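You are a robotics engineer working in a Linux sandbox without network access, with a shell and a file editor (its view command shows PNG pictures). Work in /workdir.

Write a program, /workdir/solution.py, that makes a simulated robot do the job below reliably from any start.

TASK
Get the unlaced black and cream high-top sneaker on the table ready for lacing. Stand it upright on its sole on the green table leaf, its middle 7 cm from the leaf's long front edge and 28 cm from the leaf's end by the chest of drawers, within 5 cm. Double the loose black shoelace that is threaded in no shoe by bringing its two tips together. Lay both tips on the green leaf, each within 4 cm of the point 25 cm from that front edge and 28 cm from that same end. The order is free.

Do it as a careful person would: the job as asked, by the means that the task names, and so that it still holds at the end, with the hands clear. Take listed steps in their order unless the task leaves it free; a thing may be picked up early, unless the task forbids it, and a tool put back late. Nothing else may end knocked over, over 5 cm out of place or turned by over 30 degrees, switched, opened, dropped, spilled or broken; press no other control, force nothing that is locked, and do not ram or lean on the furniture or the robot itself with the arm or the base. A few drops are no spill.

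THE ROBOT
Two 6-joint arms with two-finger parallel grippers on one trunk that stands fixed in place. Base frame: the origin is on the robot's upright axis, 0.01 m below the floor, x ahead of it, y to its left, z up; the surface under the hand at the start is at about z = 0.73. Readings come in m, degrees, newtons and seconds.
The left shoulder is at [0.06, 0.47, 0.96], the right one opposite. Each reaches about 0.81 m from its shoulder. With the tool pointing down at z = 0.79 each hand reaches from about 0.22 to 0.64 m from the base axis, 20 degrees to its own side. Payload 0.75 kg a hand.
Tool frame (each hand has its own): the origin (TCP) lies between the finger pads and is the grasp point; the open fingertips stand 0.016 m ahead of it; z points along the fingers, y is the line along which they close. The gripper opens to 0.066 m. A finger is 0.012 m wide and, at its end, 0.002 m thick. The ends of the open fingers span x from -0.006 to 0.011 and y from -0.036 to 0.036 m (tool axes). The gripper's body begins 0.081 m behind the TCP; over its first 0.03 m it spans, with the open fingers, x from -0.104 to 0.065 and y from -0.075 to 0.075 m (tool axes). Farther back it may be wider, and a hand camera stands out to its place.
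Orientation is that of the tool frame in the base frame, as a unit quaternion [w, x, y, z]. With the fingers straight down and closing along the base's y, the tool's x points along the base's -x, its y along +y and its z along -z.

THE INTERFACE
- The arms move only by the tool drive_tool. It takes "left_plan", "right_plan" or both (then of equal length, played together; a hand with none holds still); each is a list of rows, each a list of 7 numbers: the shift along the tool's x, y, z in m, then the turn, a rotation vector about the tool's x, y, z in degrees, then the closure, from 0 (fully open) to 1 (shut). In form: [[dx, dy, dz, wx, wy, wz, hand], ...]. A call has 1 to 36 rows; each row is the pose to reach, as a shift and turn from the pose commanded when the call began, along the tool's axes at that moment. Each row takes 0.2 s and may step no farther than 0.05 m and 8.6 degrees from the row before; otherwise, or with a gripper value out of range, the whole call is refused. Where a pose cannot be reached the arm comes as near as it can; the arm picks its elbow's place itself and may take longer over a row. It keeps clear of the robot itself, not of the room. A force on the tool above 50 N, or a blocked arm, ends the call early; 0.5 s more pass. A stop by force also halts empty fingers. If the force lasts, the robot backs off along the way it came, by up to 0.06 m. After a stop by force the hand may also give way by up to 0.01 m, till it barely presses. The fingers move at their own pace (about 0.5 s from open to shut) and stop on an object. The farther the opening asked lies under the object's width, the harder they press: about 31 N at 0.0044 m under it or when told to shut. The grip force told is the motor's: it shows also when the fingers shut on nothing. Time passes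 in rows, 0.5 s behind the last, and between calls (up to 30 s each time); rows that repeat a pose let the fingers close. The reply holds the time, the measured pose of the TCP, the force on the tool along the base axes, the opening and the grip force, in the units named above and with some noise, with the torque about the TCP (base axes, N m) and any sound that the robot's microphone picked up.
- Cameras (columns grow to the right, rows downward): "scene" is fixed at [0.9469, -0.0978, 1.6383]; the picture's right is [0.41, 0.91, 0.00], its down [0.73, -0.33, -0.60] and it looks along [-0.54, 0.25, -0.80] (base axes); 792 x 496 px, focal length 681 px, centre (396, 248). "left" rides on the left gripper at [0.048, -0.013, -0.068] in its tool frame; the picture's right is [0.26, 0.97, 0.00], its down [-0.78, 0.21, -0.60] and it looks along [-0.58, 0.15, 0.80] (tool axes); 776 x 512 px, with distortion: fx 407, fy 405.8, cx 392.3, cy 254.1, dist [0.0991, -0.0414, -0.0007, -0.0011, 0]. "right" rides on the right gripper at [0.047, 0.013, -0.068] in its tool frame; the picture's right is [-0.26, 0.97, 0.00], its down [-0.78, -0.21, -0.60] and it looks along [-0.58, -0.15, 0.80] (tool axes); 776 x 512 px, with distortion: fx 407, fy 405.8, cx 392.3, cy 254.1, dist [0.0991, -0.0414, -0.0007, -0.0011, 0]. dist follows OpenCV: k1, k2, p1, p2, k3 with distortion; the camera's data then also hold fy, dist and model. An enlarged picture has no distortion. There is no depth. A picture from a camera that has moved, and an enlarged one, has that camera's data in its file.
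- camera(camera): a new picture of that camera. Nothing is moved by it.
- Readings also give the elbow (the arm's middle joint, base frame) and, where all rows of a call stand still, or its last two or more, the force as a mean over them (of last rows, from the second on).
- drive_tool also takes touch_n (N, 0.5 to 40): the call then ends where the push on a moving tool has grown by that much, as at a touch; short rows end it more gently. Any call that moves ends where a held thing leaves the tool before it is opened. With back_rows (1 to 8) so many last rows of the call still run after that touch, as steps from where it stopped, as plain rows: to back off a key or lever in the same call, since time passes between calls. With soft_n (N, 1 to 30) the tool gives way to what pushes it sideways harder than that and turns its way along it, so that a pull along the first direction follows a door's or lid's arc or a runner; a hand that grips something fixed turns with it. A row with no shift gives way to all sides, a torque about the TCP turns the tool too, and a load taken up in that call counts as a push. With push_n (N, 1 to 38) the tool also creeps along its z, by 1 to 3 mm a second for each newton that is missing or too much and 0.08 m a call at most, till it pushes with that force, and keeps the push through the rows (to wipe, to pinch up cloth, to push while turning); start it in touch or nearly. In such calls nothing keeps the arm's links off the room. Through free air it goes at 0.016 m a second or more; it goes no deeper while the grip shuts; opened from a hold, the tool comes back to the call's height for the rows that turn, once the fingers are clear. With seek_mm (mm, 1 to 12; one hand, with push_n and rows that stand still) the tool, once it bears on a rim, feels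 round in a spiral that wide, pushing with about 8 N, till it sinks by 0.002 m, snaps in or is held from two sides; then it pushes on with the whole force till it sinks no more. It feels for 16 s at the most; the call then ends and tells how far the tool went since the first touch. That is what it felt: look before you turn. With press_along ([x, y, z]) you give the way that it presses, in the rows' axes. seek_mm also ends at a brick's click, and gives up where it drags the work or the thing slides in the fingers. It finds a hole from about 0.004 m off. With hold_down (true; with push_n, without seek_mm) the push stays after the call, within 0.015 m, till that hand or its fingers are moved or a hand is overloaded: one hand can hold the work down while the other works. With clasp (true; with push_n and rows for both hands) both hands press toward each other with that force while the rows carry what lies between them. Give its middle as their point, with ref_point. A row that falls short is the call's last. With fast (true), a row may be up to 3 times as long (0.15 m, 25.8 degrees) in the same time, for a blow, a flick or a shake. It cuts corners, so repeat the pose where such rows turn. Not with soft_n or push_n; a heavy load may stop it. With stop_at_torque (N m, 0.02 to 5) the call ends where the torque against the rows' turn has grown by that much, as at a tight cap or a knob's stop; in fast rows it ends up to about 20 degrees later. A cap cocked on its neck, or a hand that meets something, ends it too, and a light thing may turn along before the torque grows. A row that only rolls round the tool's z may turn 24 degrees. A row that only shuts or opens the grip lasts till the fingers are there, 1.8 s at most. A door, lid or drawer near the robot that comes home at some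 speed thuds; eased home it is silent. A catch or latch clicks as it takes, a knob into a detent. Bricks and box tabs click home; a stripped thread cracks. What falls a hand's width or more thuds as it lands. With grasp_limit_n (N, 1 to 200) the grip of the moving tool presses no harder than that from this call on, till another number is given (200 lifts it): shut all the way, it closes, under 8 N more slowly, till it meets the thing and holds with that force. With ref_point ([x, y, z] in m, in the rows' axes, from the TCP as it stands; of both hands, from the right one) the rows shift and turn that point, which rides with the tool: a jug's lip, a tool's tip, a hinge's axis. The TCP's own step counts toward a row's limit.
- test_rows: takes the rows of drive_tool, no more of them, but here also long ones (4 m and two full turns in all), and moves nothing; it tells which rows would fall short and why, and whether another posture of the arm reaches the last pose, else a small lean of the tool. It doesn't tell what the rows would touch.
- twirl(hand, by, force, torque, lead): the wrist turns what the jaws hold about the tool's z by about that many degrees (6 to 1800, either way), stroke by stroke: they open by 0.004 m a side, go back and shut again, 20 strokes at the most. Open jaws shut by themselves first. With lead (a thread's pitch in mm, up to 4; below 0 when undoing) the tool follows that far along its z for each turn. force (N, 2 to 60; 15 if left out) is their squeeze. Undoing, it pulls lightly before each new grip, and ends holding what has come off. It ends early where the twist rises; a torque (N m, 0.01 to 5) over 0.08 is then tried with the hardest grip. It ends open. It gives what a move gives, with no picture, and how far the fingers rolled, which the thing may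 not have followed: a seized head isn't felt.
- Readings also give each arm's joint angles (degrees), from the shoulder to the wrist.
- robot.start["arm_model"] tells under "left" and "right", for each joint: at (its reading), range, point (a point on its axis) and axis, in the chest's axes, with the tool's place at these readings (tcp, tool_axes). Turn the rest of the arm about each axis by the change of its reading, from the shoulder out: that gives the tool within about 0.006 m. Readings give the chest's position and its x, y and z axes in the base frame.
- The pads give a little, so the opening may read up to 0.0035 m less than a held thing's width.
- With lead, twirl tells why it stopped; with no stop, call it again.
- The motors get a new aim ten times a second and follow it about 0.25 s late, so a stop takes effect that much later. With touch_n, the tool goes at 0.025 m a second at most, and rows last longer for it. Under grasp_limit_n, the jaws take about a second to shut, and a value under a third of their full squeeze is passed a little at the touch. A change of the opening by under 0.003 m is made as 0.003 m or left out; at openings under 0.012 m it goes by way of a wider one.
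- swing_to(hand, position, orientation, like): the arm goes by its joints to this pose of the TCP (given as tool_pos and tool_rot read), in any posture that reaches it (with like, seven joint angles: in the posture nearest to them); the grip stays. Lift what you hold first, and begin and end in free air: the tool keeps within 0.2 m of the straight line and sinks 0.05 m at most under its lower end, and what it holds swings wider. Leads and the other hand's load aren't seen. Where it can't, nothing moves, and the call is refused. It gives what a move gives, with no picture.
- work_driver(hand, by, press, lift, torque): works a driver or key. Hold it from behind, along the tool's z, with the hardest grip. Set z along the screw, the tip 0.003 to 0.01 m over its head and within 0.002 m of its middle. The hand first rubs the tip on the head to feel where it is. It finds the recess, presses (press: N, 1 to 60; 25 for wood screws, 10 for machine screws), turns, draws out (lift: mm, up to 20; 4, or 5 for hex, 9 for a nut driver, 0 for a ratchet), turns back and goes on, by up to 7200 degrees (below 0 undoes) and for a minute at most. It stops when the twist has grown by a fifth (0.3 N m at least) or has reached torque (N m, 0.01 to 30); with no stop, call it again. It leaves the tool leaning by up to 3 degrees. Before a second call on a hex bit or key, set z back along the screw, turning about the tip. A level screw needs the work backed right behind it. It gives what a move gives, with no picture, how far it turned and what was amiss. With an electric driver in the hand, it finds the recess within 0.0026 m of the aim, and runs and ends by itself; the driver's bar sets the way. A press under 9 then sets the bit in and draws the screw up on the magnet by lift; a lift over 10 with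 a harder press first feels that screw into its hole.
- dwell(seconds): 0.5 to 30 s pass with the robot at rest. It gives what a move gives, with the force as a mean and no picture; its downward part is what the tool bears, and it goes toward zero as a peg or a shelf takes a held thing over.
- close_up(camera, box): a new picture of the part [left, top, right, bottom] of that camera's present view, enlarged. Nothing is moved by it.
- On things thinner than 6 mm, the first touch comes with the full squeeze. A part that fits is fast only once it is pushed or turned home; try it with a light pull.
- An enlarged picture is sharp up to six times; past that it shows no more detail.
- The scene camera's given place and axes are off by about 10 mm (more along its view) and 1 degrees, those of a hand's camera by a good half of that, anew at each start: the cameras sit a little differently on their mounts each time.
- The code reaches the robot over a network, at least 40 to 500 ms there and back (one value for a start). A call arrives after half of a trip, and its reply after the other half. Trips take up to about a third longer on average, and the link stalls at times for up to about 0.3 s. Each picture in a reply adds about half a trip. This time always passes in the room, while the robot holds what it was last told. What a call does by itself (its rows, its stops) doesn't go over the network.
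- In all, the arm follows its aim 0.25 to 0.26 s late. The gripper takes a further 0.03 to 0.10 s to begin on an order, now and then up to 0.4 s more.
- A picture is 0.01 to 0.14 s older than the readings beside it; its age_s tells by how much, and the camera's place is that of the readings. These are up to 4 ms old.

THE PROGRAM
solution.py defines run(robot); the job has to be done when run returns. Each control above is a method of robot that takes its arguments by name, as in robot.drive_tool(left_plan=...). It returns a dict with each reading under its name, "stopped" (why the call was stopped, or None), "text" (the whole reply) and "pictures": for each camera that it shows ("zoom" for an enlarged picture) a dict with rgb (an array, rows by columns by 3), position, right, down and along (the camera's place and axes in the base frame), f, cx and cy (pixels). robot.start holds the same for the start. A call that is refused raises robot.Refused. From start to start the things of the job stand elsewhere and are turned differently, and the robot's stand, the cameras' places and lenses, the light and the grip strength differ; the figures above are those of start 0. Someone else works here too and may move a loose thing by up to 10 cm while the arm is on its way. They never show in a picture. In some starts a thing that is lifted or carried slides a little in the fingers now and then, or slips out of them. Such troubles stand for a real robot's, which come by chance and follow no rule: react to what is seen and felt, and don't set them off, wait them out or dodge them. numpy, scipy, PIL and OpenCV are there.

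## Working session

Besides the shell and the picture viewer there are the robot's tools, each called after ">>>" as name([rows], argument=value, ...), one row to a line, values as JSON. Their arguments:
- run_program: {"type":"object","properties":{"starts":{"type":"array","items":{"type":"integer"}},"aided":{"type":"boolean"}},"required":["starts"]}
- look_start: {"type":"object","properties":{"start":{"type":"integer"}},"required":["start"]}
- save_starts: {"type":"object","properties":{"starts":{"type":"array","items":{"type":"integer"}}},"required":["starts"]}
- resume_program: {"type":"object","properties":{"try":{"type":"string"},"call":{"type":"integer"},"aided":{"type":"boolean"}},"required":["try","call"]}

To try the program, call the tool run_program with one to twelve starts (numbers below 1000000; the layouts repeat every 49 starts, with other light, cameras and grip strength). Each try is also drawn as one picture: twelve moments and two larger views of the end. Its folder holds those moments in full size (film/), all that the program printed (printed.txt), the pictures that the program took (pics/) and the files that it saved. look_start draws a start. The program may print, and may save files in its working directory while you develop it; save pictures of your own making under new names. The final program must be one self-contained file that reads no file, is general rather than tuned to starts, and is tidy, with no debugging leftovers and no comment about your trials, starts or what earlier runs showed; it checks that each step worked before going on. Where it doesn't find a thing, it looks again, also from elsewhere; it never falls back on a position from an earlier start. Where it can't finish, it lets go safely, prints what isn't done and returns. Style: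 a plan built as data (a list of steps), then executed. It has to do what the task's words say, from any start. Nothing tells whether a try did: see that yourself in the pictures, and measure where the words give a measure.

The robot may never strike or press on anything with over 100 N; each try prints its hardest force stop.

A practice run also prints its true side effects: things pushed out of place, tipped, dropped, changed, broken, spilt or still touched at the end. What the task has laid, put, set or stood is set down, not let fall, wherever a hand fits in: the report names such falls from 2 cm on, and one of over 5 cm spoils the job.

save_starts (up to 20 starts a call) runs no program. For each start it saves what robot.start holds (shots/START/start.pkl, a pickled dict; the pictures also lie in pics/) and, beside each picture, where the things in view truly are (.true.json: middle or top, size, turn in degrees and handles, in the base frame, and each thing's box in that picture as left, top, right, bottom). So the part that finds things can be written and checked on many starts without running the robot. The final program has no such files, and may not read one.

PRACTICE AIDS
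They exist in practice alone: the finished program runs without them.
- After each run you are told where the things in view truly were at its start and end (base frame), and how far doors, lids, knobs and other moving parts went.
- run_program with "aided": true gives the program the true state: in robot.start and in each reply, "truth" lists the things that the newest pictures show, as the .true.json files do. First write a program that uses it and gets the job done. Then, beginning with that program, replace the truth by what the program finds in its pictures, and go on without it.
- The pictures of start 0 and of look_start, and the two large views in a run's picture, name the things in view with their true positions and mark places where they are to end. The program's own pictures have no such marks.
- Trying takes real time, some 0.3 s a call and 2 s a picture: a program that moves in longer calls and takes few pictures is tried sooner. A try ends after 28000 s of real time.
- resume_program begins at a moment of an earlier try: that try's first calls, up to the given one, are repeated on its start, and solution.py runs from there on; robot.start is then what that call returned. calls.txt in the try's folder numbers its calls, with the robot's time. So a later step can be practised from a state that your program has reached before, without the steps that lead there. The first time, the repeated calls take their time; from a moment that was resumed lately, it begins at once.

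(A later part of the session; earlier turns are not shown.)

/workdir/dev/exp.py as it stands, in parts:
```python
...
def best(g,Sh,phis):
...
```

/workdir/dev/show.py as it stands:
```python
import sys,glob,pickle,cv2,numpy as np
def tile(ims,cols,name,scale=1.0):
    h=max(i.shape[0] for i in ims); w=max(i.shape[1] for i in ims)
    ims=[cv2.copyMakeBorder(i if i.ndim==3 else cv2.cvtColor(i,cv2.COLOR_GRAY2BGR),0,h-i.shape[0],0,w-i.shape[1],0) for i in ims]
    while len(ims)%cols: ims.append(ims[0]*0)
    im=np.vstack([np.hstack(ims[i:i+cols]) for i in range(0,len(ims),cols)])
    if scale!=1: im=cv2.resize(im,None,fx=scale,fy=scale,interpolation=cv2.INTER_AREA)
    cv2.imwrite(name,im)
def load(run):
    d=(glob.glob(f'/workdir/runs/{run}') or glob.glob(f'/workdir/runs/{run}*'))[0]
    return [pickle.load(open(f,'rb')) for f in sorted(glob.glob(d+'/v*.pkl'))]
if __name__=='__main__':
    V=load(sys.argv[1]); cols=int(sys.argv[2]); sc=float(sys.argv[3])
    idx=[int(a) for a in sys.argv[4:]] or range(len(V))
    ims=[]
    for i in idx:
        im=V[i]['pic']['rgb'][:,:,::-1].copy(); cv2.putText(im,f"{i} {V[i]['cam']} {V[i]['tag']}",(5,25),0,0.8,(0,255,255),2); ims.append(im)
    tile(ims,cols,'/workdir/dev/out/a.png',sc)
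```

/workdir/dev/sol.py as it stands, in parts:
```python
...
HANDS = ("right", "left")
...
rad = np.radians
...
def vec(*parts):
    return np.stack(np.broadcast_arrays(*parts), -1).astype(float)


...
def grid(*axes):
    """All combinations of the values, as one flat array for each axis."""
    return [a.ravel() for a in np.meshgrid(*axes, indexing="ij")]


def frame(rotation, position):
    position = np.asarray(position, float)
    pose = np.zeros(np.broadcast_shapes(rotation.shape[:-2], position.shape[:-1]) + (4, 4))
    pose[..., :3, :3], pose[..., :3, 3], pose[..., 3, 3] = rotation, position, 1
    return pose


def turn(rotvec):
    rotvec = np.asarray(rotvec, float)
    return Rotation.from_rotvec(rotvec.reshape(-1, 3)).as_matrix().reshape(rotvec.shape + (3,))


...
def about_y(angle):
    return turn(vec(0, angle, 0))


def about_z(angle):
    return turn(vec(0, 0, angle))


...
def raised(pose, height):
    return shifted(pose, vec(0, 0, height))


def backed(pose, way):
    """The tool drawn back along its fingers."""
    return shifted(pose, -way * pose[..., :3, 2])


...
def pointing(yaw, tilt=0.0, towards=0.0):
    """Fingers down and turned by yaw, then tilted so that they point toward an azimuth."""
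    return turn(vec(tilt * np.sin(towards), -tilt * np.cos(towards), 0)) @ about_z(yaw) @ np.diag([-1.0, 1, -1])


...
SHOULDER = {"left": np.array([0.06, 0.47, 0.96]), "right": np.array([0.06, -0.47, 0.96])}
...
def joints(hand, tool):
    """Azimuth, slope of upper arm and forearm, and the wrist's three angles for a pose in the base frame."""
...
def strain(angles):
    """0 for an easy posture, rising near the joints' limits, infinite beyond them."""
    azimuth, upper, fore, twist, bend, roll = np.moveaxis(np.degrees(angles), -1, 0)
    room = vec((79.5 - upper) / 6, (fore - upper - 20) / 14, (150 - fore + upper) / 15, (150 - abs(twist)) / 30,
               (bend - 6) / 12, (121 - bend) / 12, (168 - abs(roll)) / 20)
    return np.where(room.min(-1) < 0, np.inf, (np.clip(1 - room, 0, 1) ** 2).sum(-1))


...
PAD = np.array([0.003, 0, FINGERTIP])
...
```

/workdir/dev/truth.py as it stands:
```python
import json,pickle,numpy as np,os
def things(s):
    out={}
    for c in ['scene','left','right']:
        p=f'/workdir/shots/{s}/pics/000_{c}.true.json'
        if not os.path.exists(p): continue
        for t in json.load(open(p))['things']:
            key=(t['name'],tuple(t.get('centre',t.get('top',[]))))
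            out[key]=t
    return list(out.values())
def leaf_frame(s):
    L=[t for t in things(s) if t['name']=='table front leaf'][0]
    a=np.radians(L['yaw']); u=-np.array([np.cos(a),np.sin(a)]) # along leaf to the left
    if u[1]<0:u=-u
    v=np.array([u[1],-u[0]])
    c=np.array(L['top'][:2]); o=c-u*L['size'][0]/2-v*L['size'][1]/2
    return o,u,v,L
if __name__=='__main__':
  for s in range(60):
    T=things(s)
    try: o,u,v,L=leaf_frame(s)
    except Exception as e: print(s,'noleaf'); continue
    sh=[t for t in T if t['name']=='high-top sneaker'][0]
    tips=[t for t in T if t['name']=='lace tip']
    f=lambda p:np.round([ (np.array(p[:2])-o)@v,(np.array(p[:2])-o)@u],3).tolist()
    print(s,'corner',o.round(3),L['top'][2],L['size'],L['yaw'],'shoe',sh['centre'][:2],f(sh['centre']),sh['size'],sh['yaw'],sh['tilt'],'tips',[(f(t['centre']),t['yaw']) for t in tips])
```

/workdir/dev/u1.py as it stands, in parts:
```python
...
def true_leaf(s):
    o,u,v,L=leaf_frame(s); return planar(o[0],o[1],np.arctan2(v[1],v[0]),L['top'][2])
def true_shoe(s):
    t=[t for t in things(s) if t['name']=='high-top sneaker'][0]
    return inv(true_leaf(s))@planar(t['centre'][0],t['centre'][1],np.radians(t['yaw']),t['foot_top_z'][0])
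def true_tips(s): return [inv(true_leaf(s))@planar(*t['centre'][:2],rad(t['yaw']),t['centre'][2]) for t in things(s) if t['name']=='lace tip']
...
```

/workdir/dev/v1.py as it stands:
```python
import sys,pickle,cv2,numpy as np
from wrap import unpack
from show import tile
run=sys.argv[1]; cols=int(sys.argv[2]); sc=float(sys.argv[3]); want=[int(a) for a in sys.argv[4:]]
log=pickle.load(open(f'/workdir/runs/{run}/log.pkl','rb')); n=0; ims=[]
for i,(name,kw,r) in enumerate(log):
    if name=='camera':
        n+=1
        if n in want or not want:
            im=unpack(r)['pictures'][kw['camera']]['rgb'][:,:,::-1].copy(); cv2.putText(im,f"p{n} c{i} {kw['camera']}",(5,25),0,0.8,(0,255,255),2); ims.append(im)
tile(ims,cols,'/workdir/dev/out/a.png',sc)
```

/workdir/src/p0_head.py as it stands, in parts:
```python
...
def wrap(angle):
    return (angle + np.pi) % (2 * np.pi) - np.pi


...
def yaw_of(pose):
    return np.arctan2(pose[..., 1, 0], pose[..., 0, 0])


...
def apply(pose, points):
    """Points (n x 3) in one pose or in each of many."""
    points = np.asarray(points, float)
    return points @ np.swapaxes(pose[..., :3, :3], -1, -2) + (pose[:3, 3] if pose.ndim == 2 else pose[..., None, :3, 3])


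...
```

View /workdir/dev/out/a.png

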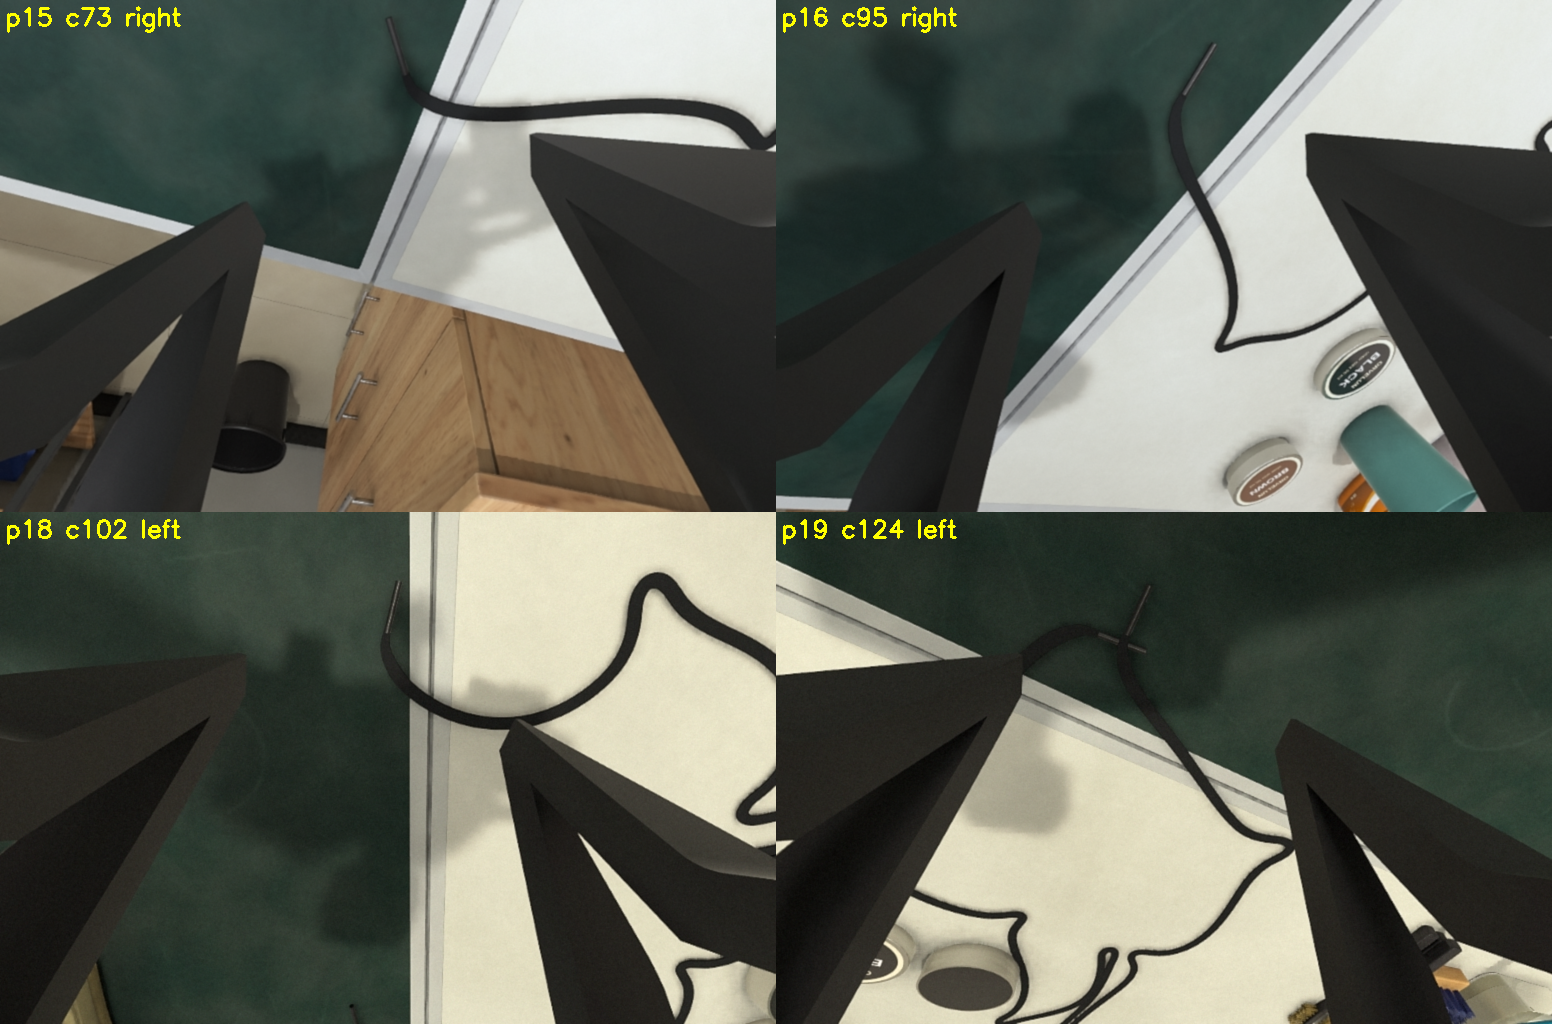

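```bash
cd /workdir/dev; cat > u5.py <<'E'
from u1 import *
np.set_printoptions(precision=2,suppress=True,linewidth=200)
for s in range(49):
    L=true_leaf(s); Sh=true_shoe(s); B=L@Sh; c=apply(B,[-0.083,0,0.143]); out=f"{s:2d} leaf {L[0,3]:.2f},{L[1,3]:.2f},{np.degrees(yaw_of(L)):4.0f} shoe {Sh[0,3]:.2f},{Sh[1,3]:.2f},{np.degrees(yaw_of(Sh)):5.0f} collar {c[:2]}"
    for h in HANDS:
        d=c-SHOULDER[h]; out+=f" {h[0]} {norm(d[:2]):.2f} rel {np.degrees(wrap(yaw_of(B)-np.arctan2(d[1],d[0]))):4.0f}"
    out+=' tips '+' '.join(f"{T[0,3]:.2f},{T[1,3]:.2f}|{np.degrees(yaw_of(T)):.0f}" for T in true_tips(s) if T[1,3]<0.8)
    print(out)
E
python3 u5.py
```

```text
 0 leaf 0.22,-0.22,   4 shoe 0.34,0.32,  -12 collar [0.45 0.14] r 0.72 rel  -65 l 0.51 rel   33 tips 0.29,0.54|75 0.28,0.13|130
 1 leaf 0.23,-0.27,  -3 shoe 0.32,0.20,  175 collar [ 0.64 -0.1 ] r 0.69 rel  140 l 0.82 rel -143 tips 0.22,0.43|-175 0.20,0.05|160
 2 leaf 0.16,-0.26,  -2 shoe 0.29,0.16, -177 collar [ 0.54 -0.1 ] r 0.60 rel  144 l 0.75 rel -129 tips 0.17,0.51|-179 0.18,0.02|-169
 3 leaf 0.14,-0.26,  -2 shoe 0.33,0.12,   88 collar [ 0.47 -0.23] r 0.47 rel   56 l 0.82 rel  146 tips 0.21,0.54|144 0.18,0.02|146
 4 leaf 0.18,-0.26,  -4 shoe 0.36,0.16,   97 collar [ 0.55 -0.21] r 0.56 rel   66 l 0.84 rel  147 tips 0.17,0.51|-64 0.19,0.02|-44
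 5 leaf 0.15,-0.24,  -3 shoe 0.30,0.25, -173 collar [0.54 0.01] r 0.68 rel  139 l 0.67 rel -132 tips 0.21,0.46|100 0.23,0.06|109
 6 leaf 0.13,-0.26,  -4 shoe 0.41,0.18,  -95 collar [ 0.56 -0.03] r 0.67 rel -141 l 0.70 rel  -54 tips 0.29,0.50|123 0.24,0.11|99
 7 leaf 0.22,-0.24,  -5 shoe 0.37,0.15, -112 collar [ 0.64 -0.04] r 0.72 rel -154 l 0.77 rel  -75 tips 0.19,0.52|94 0.20,0.05|-167
 8 leaf 0.18,-0.26,   2 shoe 0.33,0.25,   85 collar [ 0.5  -0.09] r 0.59 rel   46 l 0.71 rel  139 tips 0.20,0.57|176 0.21,0.12|89
 9 leaf 0.19,-0.21,  -2 shoe 0.36,0.13,  -57 collar [ 0.51 -0.02] r 0.64 rel -104 l 0.67 rel  -11 tips 0.26,0.51|-60
10 leaf 0.17,-0.25,   1 shoe 0.35,0.18,  -99 collar [0.53 0.02] r 0.68 rel -144 l 0.65 rel  -55 tips 0.26,0.53|-37 0.21,0.07|-170
11 leaf 0.24,-0.25,   4 shoe 0.33,0.22, -176 collar [ 0.64 -0.  ] r 0.74 rel  149 l 0.75 rel -133 tips 0.28,0.46|124 0.29,0.12|169
12 leaf 0.21,-0.26,  -1 shoe 0.30,0.30, -128 collar [0.57 0.1 ] r 0.76 rel -177 l 0.63 rel  -93 tips 0.26,0.08|174
13 leaf 0.19,-0.26,  -5 shoe 0.36,0.24,   59 collar [ 0.52 -0.12] r 0.58 rel   17 l 0.75 rel  106 tips 0.26,0.53|107 0.25,0.04|-69
14 leaf 0.21,-0.22,  -3 shoe 0.33,0.30,  -15 collar [0.48 0.09] r 0.70 rel  -71 l 0.56 rel   24 tips 0.26,0.42|-72 0.27,0.05|-6
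15 leaf 0.23,-0.27,   4 shoe 0.36,0.09,   88 collar [ 0.58 -0.24] r 0.57 rel   68 l 0.88 rel  146 tips 0.19,0.51|67 0.26,0.04|176
16 leaf 0.23,-0.19,   6 shoe 0.33,0.22,   26 collar [0.47 0.02] r 0.63 rel  -18 l 0.61 rel   80 tips 0.27,0.07|27
17 leaf 0.48,-0.35,  42 shoe 0.42,0.28,   86 collar [0.65 0.08] r 0.81 rel   85 l 0.71 rel  161 tips 0.22,0.16|-94
18 leaf 0.19,-0.31,  -5 shoe 0.34,0.29,  125 collar [ 0.6  -0.12] r 0.64 rel   87 l 0.80 rel  168 tips 0.26,0.50|-166 0.22,0.12|-144
19 leaf 0.26,-0.22,   7 shoe 0.37,0.27,   89 collar [0.6  0.01] r 0.73 rel   54 l 0.71 rel  136 tips 0.22,0.53|81 0.22,0.05|107
20 leaf 0.22,-0.26,   3 shoe 0.34,0.31,  142 collar [0.61 0.03] r 0.74 rel  103 l 0.71 rel -176 tips 0.20,0.44|108 0.18,0.05|79
21 leaf 0.15,-0.25,  -1 shoe 0.35,0.29,  -84 collar [0.49 0.11] r 0.73 rel -138 l 0.56 rel  -46 tips 0.27,0.44|-154 0.28,0.01|-150
22 leaf 0.20,-0.25,   0 shoe 0.38,0.24,  105 collar [ 0.6  -0.09] r 0.66 rel   70 l 0.78 rel  151 tips 0.22,0.50|100 0.17,0.03|47
23 leaf 0.21,-0.22,   0 shoe 0.35,0.29,   53 collar [0.52 0.  ] r 0.66 rel    7 l 0.65 rel   99 tips 0.23,0.65|40 0.25,0.08|138
24 leaf 0.14,-0.30,  -6 shoe 0.40,0.26,   90 collar [ 0.55 -0.17] r 0.58 rel   52 l 0.80 rel  136 tips 0.25,0.54|-95 0.28,0.07|-63
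25 leaf 0.16,-0.27,  -4 shoe 0.32,0.29,  105 collar [ 0.51 -0.08] r 0.60 rel   60 l 0.71 rel  151 tips 0.22,0.57|-49 0.30,0.14|-69
26 leaf 0.16,-0.28,   1 shoe 0.37,0.17,  -87 collar [ 0.52 -0.02] r 0.65 rel -130 l 0.67 rel  -39 tips 0.30,0.58|137 0.17,0.10|-92
27 leaf 0.17,-0.21,  -3 shoe 0.36,0.20,  -71 collar [0.52 0.05] r 0.70 rel -123 l 0.62 rel  -32 tips 0.23,0.55|-70 0.25,0.05|-61
28 leaf 0.20,-0.27,   5 shoe 0.38,0.21,  103 collar [ 0.59 -0.1 ] r 0.64 rel   73 l 0.78 rel  155 tips 0.25,0.48|-48 0.31,0.06|6
29 leaf 0.21,-0.26,   4 shoe 0.41,0.33,   81 collar [0.59 0.02] r 0.72 rel   42 l 0.70 rel  126 tips 0.15,0.05|177
30 leaf 0.19,-0.28,   0 shoe 0.31,0.24, -149 collar [0.57 0.  ] r 0.69 rel  168 l 0.69 rel -106 tips 0.22,0.43|-61
31 leaf 0.19,-0.31,  -4 shoe 0.37,0.22,    0 collar [ 0.49 -0.11] r 0.56 rel  -43 l 0.73 rel   49 tips 0.25,0.40|-125
32 leaf 0.21,-0.21,   2 shoe 0.33,0.26, -118 collar [0.57 0.13] r 0.79 rel -166 l 0.61 rel  -83 tips 0.30,0.52|85 0.27,0.02|67
33 leaf 0.25,-0.28,   3 shoe 0.33,0.23,  -32 collar [0.49 0.  ] r 0.64 rel  -76 l 0.64 rel   18 tips 0.24,0.52|56 0.18,0.03|-76
34 leaf 0.15,-0.30,  -6 shoe 0.34,0.18,   50 collar [ 0.45 -0.21] r 0.47 rel   10 l 0.78 rel  104 tips 0.27,0.38|56 0.21,0.03|101
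35 leaf 0.21,-0.22,   1 shoe 0.35,0.30, -127 collar [0.6  0.15] r 0.83 rel -175 l 0.63 rel  -96 tips 0.21,0.44|-171 0.23,0.12|-151
36 leaf 0.20,-0.26,  -3 shoe 0.33,0.24, -149 collar [0.61 0.01] r 0.73 rel  167 l 0.72 rel -112 tips 0.23,0.49|-46 0.18,0.01|-121
37 leaf 0.20,-0.30,  -5 shoe 0.37,0.11,  -88 collar [ 0.58 -0.14] r 0.62 rel -126 l 0.80 rel  -44 tips 0.28,0.45|40 0.26,0.06|129
38 leaf 0.19,-0.29,  -2 shoe 0.40,0.19,   86 collar [ 0.58 -0.19] r 0.59 rel   56 l 0.84 rel  136 tips 0.22,0.50|-71 0.25,0.03|-127
39 leaf 0.25,-0.26,   3 shoe 0.36,0.32,  -71 collar [0.57 0.16] r 0.81 rel -119 l 0.59 rel  -37 tips 0.23,0.57|-100 0.22,0.09|125
40 leaf 0.19,-0.28,  -3 shoe 0.39,0.20,   91 collar [ 0.59 -0.18] r 0.60 rel   59 l 0.84 rel  139 tips 0.23,0.38|31 0.21,0.12|131
41 leaf 0.18,-0.26,   4 shoe 0.38,0.27,   93 collar [ 0.54 -0.04] r 0.65 rel   55 l 0.70 rel  144 tips 0.19,0.53|-42 0.30,0.07|35
42 leaf 0.19,-0.26,  -2 shoe 0.34,0.31,   69 collar [ 0.51 -0.04] r 0.62 rel   23 l 0.68 rel  115 tips 0.26,0.42|43 0.19,0.06|2
43 leaf 0.18,-0.22,   6 shoe 0.37,0.24,  -88 collar [0.51 0.14] r 0.76 rel -135 l 0.56 rel  -46 tips 0.24,0.59|176 0.25,0.12|-110
44 leaf 0.17,-0.24,  -6 shoe 0.33,0.22,   87 collar [ 0.51 -0.15] r 0.56 rel   46 l 0.77 rel  135 tips 0.26,0.48|55 0.20,0.04|-162
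45 leaf 0.17,-0.23,   4 shoe 0.35,0.19,   81 collar [ 0.5 -0.1] r 0.58 rel   45 l 0.72 rel  137 tips 
46 leaf 0.17,-0.22,  -2 shoe 0.38,0.34, -105 collar [0.58 0.19] r 0.84 rel -158 l 0.60 rel  -78 tips 0.20,0.54|143 0.28,0.19|43
47 leaf 0.12,-0.33,  -7 shoe 0.41,0.30,   99 collar [ 0.57 -0.16] r 0.59 rel   61 l 0.81 rel  143 tips 0.26,0.48|13 0.23,0.10|41
48 leaf 0.22,-0.28,   2 shoe 0.30,0.22,  174 collar [ 0.59 -0.05] r 0.68 rel  138 l 0.75 rel -140 tips 0.31,0.42|132 0.29,0.10|-4
```

```bash
cd /workdir/dev; python3 v1.py 012_start0 2 1 5 6 7 12; python3 - <<'E'
from truth import things
for t in things(0):
    if 'sneaker' in t['name'] or 'tongue' in t['name'] or t['name']=='shoelace': print(t)
E
```

```text
{'name': 'high-top sneaker', 'centre': [0.531, 0.126, 0.805], 'size': [0.288, 0.107, 0.151], 'yaw': -8.0, 'tilt': 0, 'foot_top_z': [0.73, 0.881], 'box': [521, 99, 676, 352]}
{'name': 'left-foot high-top tongue', 'centre': [0.534, 0.125, 0.818], 'handles': [[0.492, 0.131, 0.871]], 'moves': 'turns', 'axis': [0.14, 0.99, 0.0], 'pivot': [0.599, 0.116, 0.783], 'now': -0.6, 'shut_open': [-14.0, 5.0], 'box': [580, 278, 598, 312]}
{'name': 'shoelace', 'centre': [0.682, 0.176, 0.731], 'corners': [[0.666, -0.044, 0.731], [0.848, 0.235, 0.731], [0.466, 0.327, 0.731], [0.498, -0.086, 0.731]], 'top_z': 0.731, 'box': [380, 140, 794, 400]}
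```

View /workdir/dev/out/a.png

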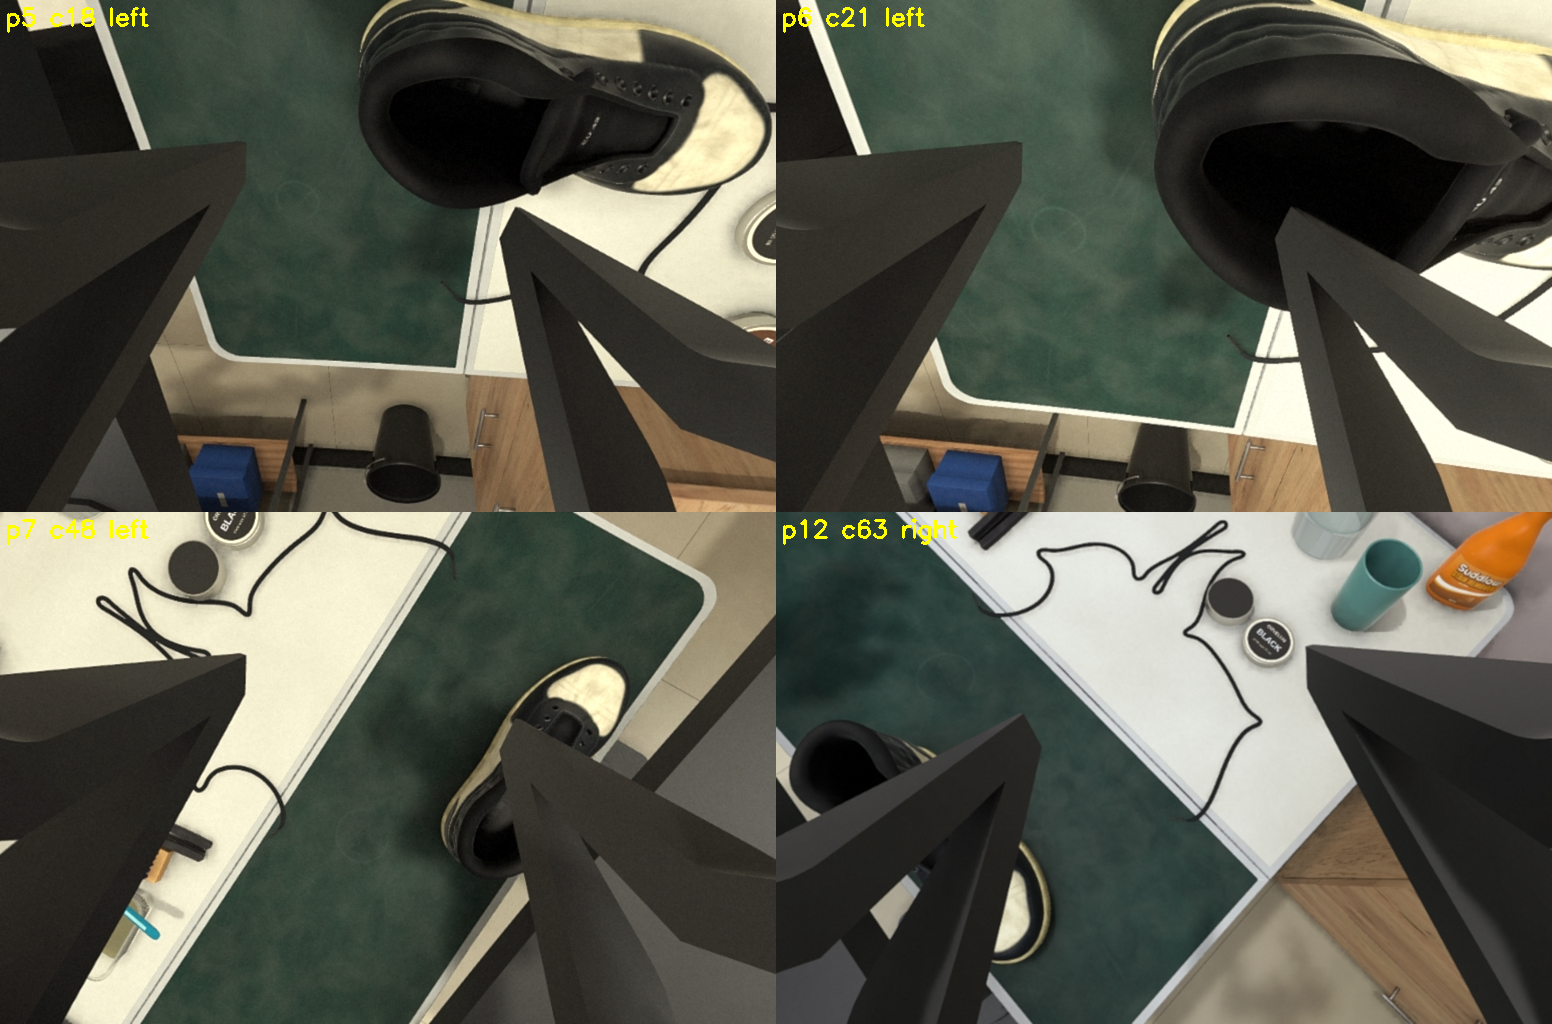

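```bash
cd /workdir/dev; python3 - <<'E'
import pickle
d=pickle.load(open('/workdir/shots/0/start.pkl','rb'))
for j in d['arm_model']['right']['joints'] if 'joints' in d['arm_model']['right'] else d['arm_model']['right']: print(j)
E
cat > u6.py <<'E'
from u1 import *
import sol
np.set_printoptions(precision=2,suppress=True,linewidth=200)
for s in [1,5,7,11,17,19,20,29,30,36,48,6,10,2,18,22,28]:
    L=true_leaf(s); Sh=true_shoe(s); Sh[2,3]=0; out=f'{s:2d}'
    for ML in (0,8,16,24):
        around, tilt, lean, flip = grid(rad(np.arange(-110, 111, 10)), rad(np.arange(-63, 64, 3.5)), rad([-ML, 0, ML]), [0, np.pi])
        rim = vec(-0.083 - 0.042 * np.cos(around), 0.032 * np.sin(around), 0.143)
        outward = np.arctan2(np.sin(around) / 0.032, -np.cos(around) / 0.042)
        rotation = about_z(outward) @ about_y(-rad(5) - lean) @ turn(vec(tilt, 0, 0)) @ pointing(flip - np.pi / 2)
        G=backed(frame(rotation, rim - PAD[0] * rotation[..., 0]), -0.024); best=[]
        for h in HANDS:
            st=np.maximum(strain(joints(h,L@Sh@G)),strain(joints(h,raised(L@Sh@G,0.02)))); c=np.where(st<0.9,abs(tilt)+0.01*st,np.inf); i=c.argmin()
            if np.isfinite(c[i]): best.append((c[i],f"{h[0]} a{np.degrees(around[i]):4.0f} t{np.degrees(tilt[i]):4.0f} l{np.degrees(lean[i]):3.0f}"))
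        out+=' | '+(min(best)[1] if best else '-'*18)
    print(out)
E
python3 u6.py
```

```text
at
range
point
axis
slides
tcp
tool_axes
 1 | r a  70 t  35 l  0 | r a  80 t  32 l -8 | r a 100 t  24 l-16 | r a 110 t  14 l-24
 5 | l a -60 t -28 l  0 | l a -80 t -24 l -8 | l a-110 t -14 l-16 | l a-110 t   0 l-24
 7 | r a -80 t -49 l  0 | r a -90 t -46 l -8 | r a-100 t -38 l-16 | r a-110 t -32 l-24
11 | ------------------ | r a  70 t  63 l -8 | r a  80 t  56 l-16 | r a  90 t  49 l-24
17 | l a  90 t  42 l  0 | l a 100 t  38 l -8 | l a 110 t  35 l-16 | l a 110 t  28 l-24
19 | l a  60 t  46 l  0 | l a  70 t  42 l -8 | l a  80 t  38 l-16 | l a  90 t  32 l-24
20 | l a-110 t -38 l  0 | l a-110 t -35 l -8 | l a-110 t -35 l-16 | l a-110 t -32 l-24
29 | l a  50 t  42 l  0 | l a  50 t  38 l -8 | l a  70 t  32 l-16 | l a  90 t  21 l-24
30 | r a 100 t  35 l  0 | r a 110 t  32 l -8 | r a 110 t  28 l-16 | l a -70 t -18 l-24
36 | r a-110 t -49 l  0 | r a 100 t  46 l -8 | r a 110 t  42 l-16 | r a 110 t  38 l-24
48 | r a  70 t  35 l  0 | r a  80 t  28 l -8 | r a 100 t  21 l-16 | r a 110 t   7 l-24
 6 | r a -70 t -28 l  0 | r a -90 t -21 l -8 | r a-110 t -10 l-16 | r a-110 t   0 l-24
10 | l a  10 t -18 l  0 | l a   0 t -14 l -8 | l a -50 t   0 l-16 | l a -80 t   0 l-24
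 2 | r a 110 t   0 l  0 | r a 100 t   0 l -8 | r a  90 t   0 l-16 | r a -80 t   0 l 24
18 | r a  20 t  21 l  0 | r a  30 t  14 l -8 | r a  90 t   0 l-16 | r a  50 t   0 l-24
22 | r a   0 t  24 l  0 | r a  10 t  21 l -8 | r a  40 t  10 l-16 | r a  60 t   0 l-24
28 | r a  10 t  18 l  0 | r a  20 t  14 l -8 | r a  70 t   0 l-16 | r a  30 t   0 l-24
```

```bash
cd /workdir/dev; python3 - <<'E'
import pickle
d=pickle.load(open('/workdir/shots/0/start.pkl','rb'))
m=d['arm_model']['right']
for k in m: print(k,m[k])
E
cat kin.py | head -60
```

```text
at [62.47, 30.22, 0.0, 49.61, 0.05, 100.99, 62.44]
range [[-175.0, 175.0], [-104.0, 70.0], [0.0, 0.0], [2.0, 178.0], [-175.0, 175.0], [-105.0, 126.0], [-175.0, 175.0]]
point [[0.06, -0.47, -0.048], [0.06, -0.47, 0.0], [0.06, -0.47, 0.0], [0.1536, -0.2905, 0.2293], [0.2445, -0.1159, 0.2646], [0.29, -0.0286, 0.2822], [0.2893, -0.0299, 0.1775]]
axis [[0.0, 0.0, 1.0], [-0.8868, 0.4622, 0.0], [0.0, 0.0, 0.0], [-0.8868, 0.4622, 0.0], [0.4549, 0.8729, 0.1766], [-0.8869, 0.462, 0.0009], [-0.0074, -0.0123, -0.9999]]
slides [False, False, False, False, False, False, False]
tcp [0.2886, -0.0311, 0.0825]
tool_axes [[-1.0, 0.0001, 0.0066], [0.0001, 0.9999, -0.0123], [-0.0066, -0.0123, -0.9999]]
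import numpy as np
from scipy.spatial.transform import Rotation as Rot
SH={'left':np.array([0.06,0.47,0.96]),'right':np.array([0.06,-0.47,0.96])}
UP,OFF,FORE,HAND=0.3059,np.degrees(np.arctan2(0.06,0.3)),0.3,0.2
def Rz(a): return Rot.from_euler('z',a,degrees=True).as_matrix()
def Ry(a): return Rot.from_euler('y',a,degrees=True).as_matrix()
def Rx(a): return Rot.from_euler('x',a,degrees=True).as_matrix()
DOWN=np.diag([-1.,1,-1])
def ik(hand,p,R):
    """joint angles (right-arm sign convention) and the wrist's distance"""
    w=p-HAND*R[:,2]-SH[hand]
    d=np.linalg.norm(w)
    j1=np.degrees(np.arctan2(w[1],w[0])); r=np.hypot(w[0],w[1])
    dd=min(d,UP+FORE-1e-6)
    a=np.degrees(np.arccos((UP**2+dd**2-FORE**2)/(2*UP*dd)))
    b=np.degrees(np.arccos((FORE**2+dd**2-UP**2)/(2*FORE*dd)))
    e=np.degrees(np.arctan2(w[2],r))
    j2=90-(e+a)-OFF; pitch=b-e; j4=pitch+90-j2
    F=Rz(j1)@Ry(pitch)@Ry(90)   # z along forearm
    M=F.T@R
    j5,j6,j7=Rot.from_matrix(M).as_euler('ZYZ',degrees=True)
    return np.array([j1,j2,j4,j5,j6,j7]),d
def tool(yaw,tilt=0,az=0):
    ax=Rz(az)@np.array([0,-1.,0])
    return Rot.from_rotvec(ax*np.radians(tilt)).as_matrix()@Rz(yaw)@DOWN
if __name__=='__main__':
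    np.set_printoptions(precision=1,suppress=True)
    q=lambda q:Rot.from_quat([q[1],q[2],q[3],q[0]]).as_matrix()
    print(ik('left',np.array([0.3697, 0.2464, 0.9468]),q([-0.005, 0.001, 1.0, 0.004])),[35.8, 8.3, 0.0, 101.5, 0.0, 70.9, 35.7])
    print(ik('right',np.array([0.2886, -0.031, 1.0424]),q([-0.003, 0.0, 1.0, -0.006])),[62.5, 30.2, 0.0, 49.6, 0.0, 101.0, 62.4])
    for p,yaw,tilt,az in [((0.3,-0.2,1.15),0,0,0),((0.25,-0.2,1.2),0,0,0),((0.4,-0.15,1.15),-110,35,45),((0.4,-0.15,1.15),-110,55,45),((0.45,0.0,0.75),50,30,50),((0.45,0.0,0.75),50,40,50),((0.55,0.0,0.86),50,45,45)]:
        print(p,yaw,tilt,ik('right',np.array(p),tool(yaw,tilt,az)))
```

>>> look_start(start=11)

```text
time_s: 0.0
left_tool_pos: [0.3661, 0.2027, 1.03]
left_tool_rot: [-0.005, 0.001, 1.0, 0.004]
left_force: [-0.4, -0.2, -0.1]
left_wrist_torque: [0.07, -0.02, -0.02]
left_opening: 0.066
left_finger_force: 0.1
left_joint angles: [41.1, 9.7, 0.0, 83.3, 0.0, 87.8, 41.0]
left_elbow: [0.143, 0.398, 1.246]
right_tool_pos: [0.4028, -0.109, 0.9428]
right_tool_rot: [-0.005, 0.0, 1.0, -0.006]
right_force: [-0.1, -1.1, 0.7]
right_wrist_torque: [0.04, -0.08, 0.02]
right_opening: 0.066
right_finger_force: 0.1
right_joint angles: [46.5, 30.8, 0.0, 67.8, 0.0, 82.4, 46.5]
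right_elbow: [0.2011, -0.3222, 1.187]
chest position: [0.0, -0.0001, 0.96]
chest axes: [[1.0, -0.0005, 0.0], [0.0005, 1.0, 0.0], [0.0, 0.0, 1.0]]
pictures: runs/013_start11/pics/000_scene.png, runs/013_start11/pics/000_right.png, runs/013_start11/pics/000_left.png
```

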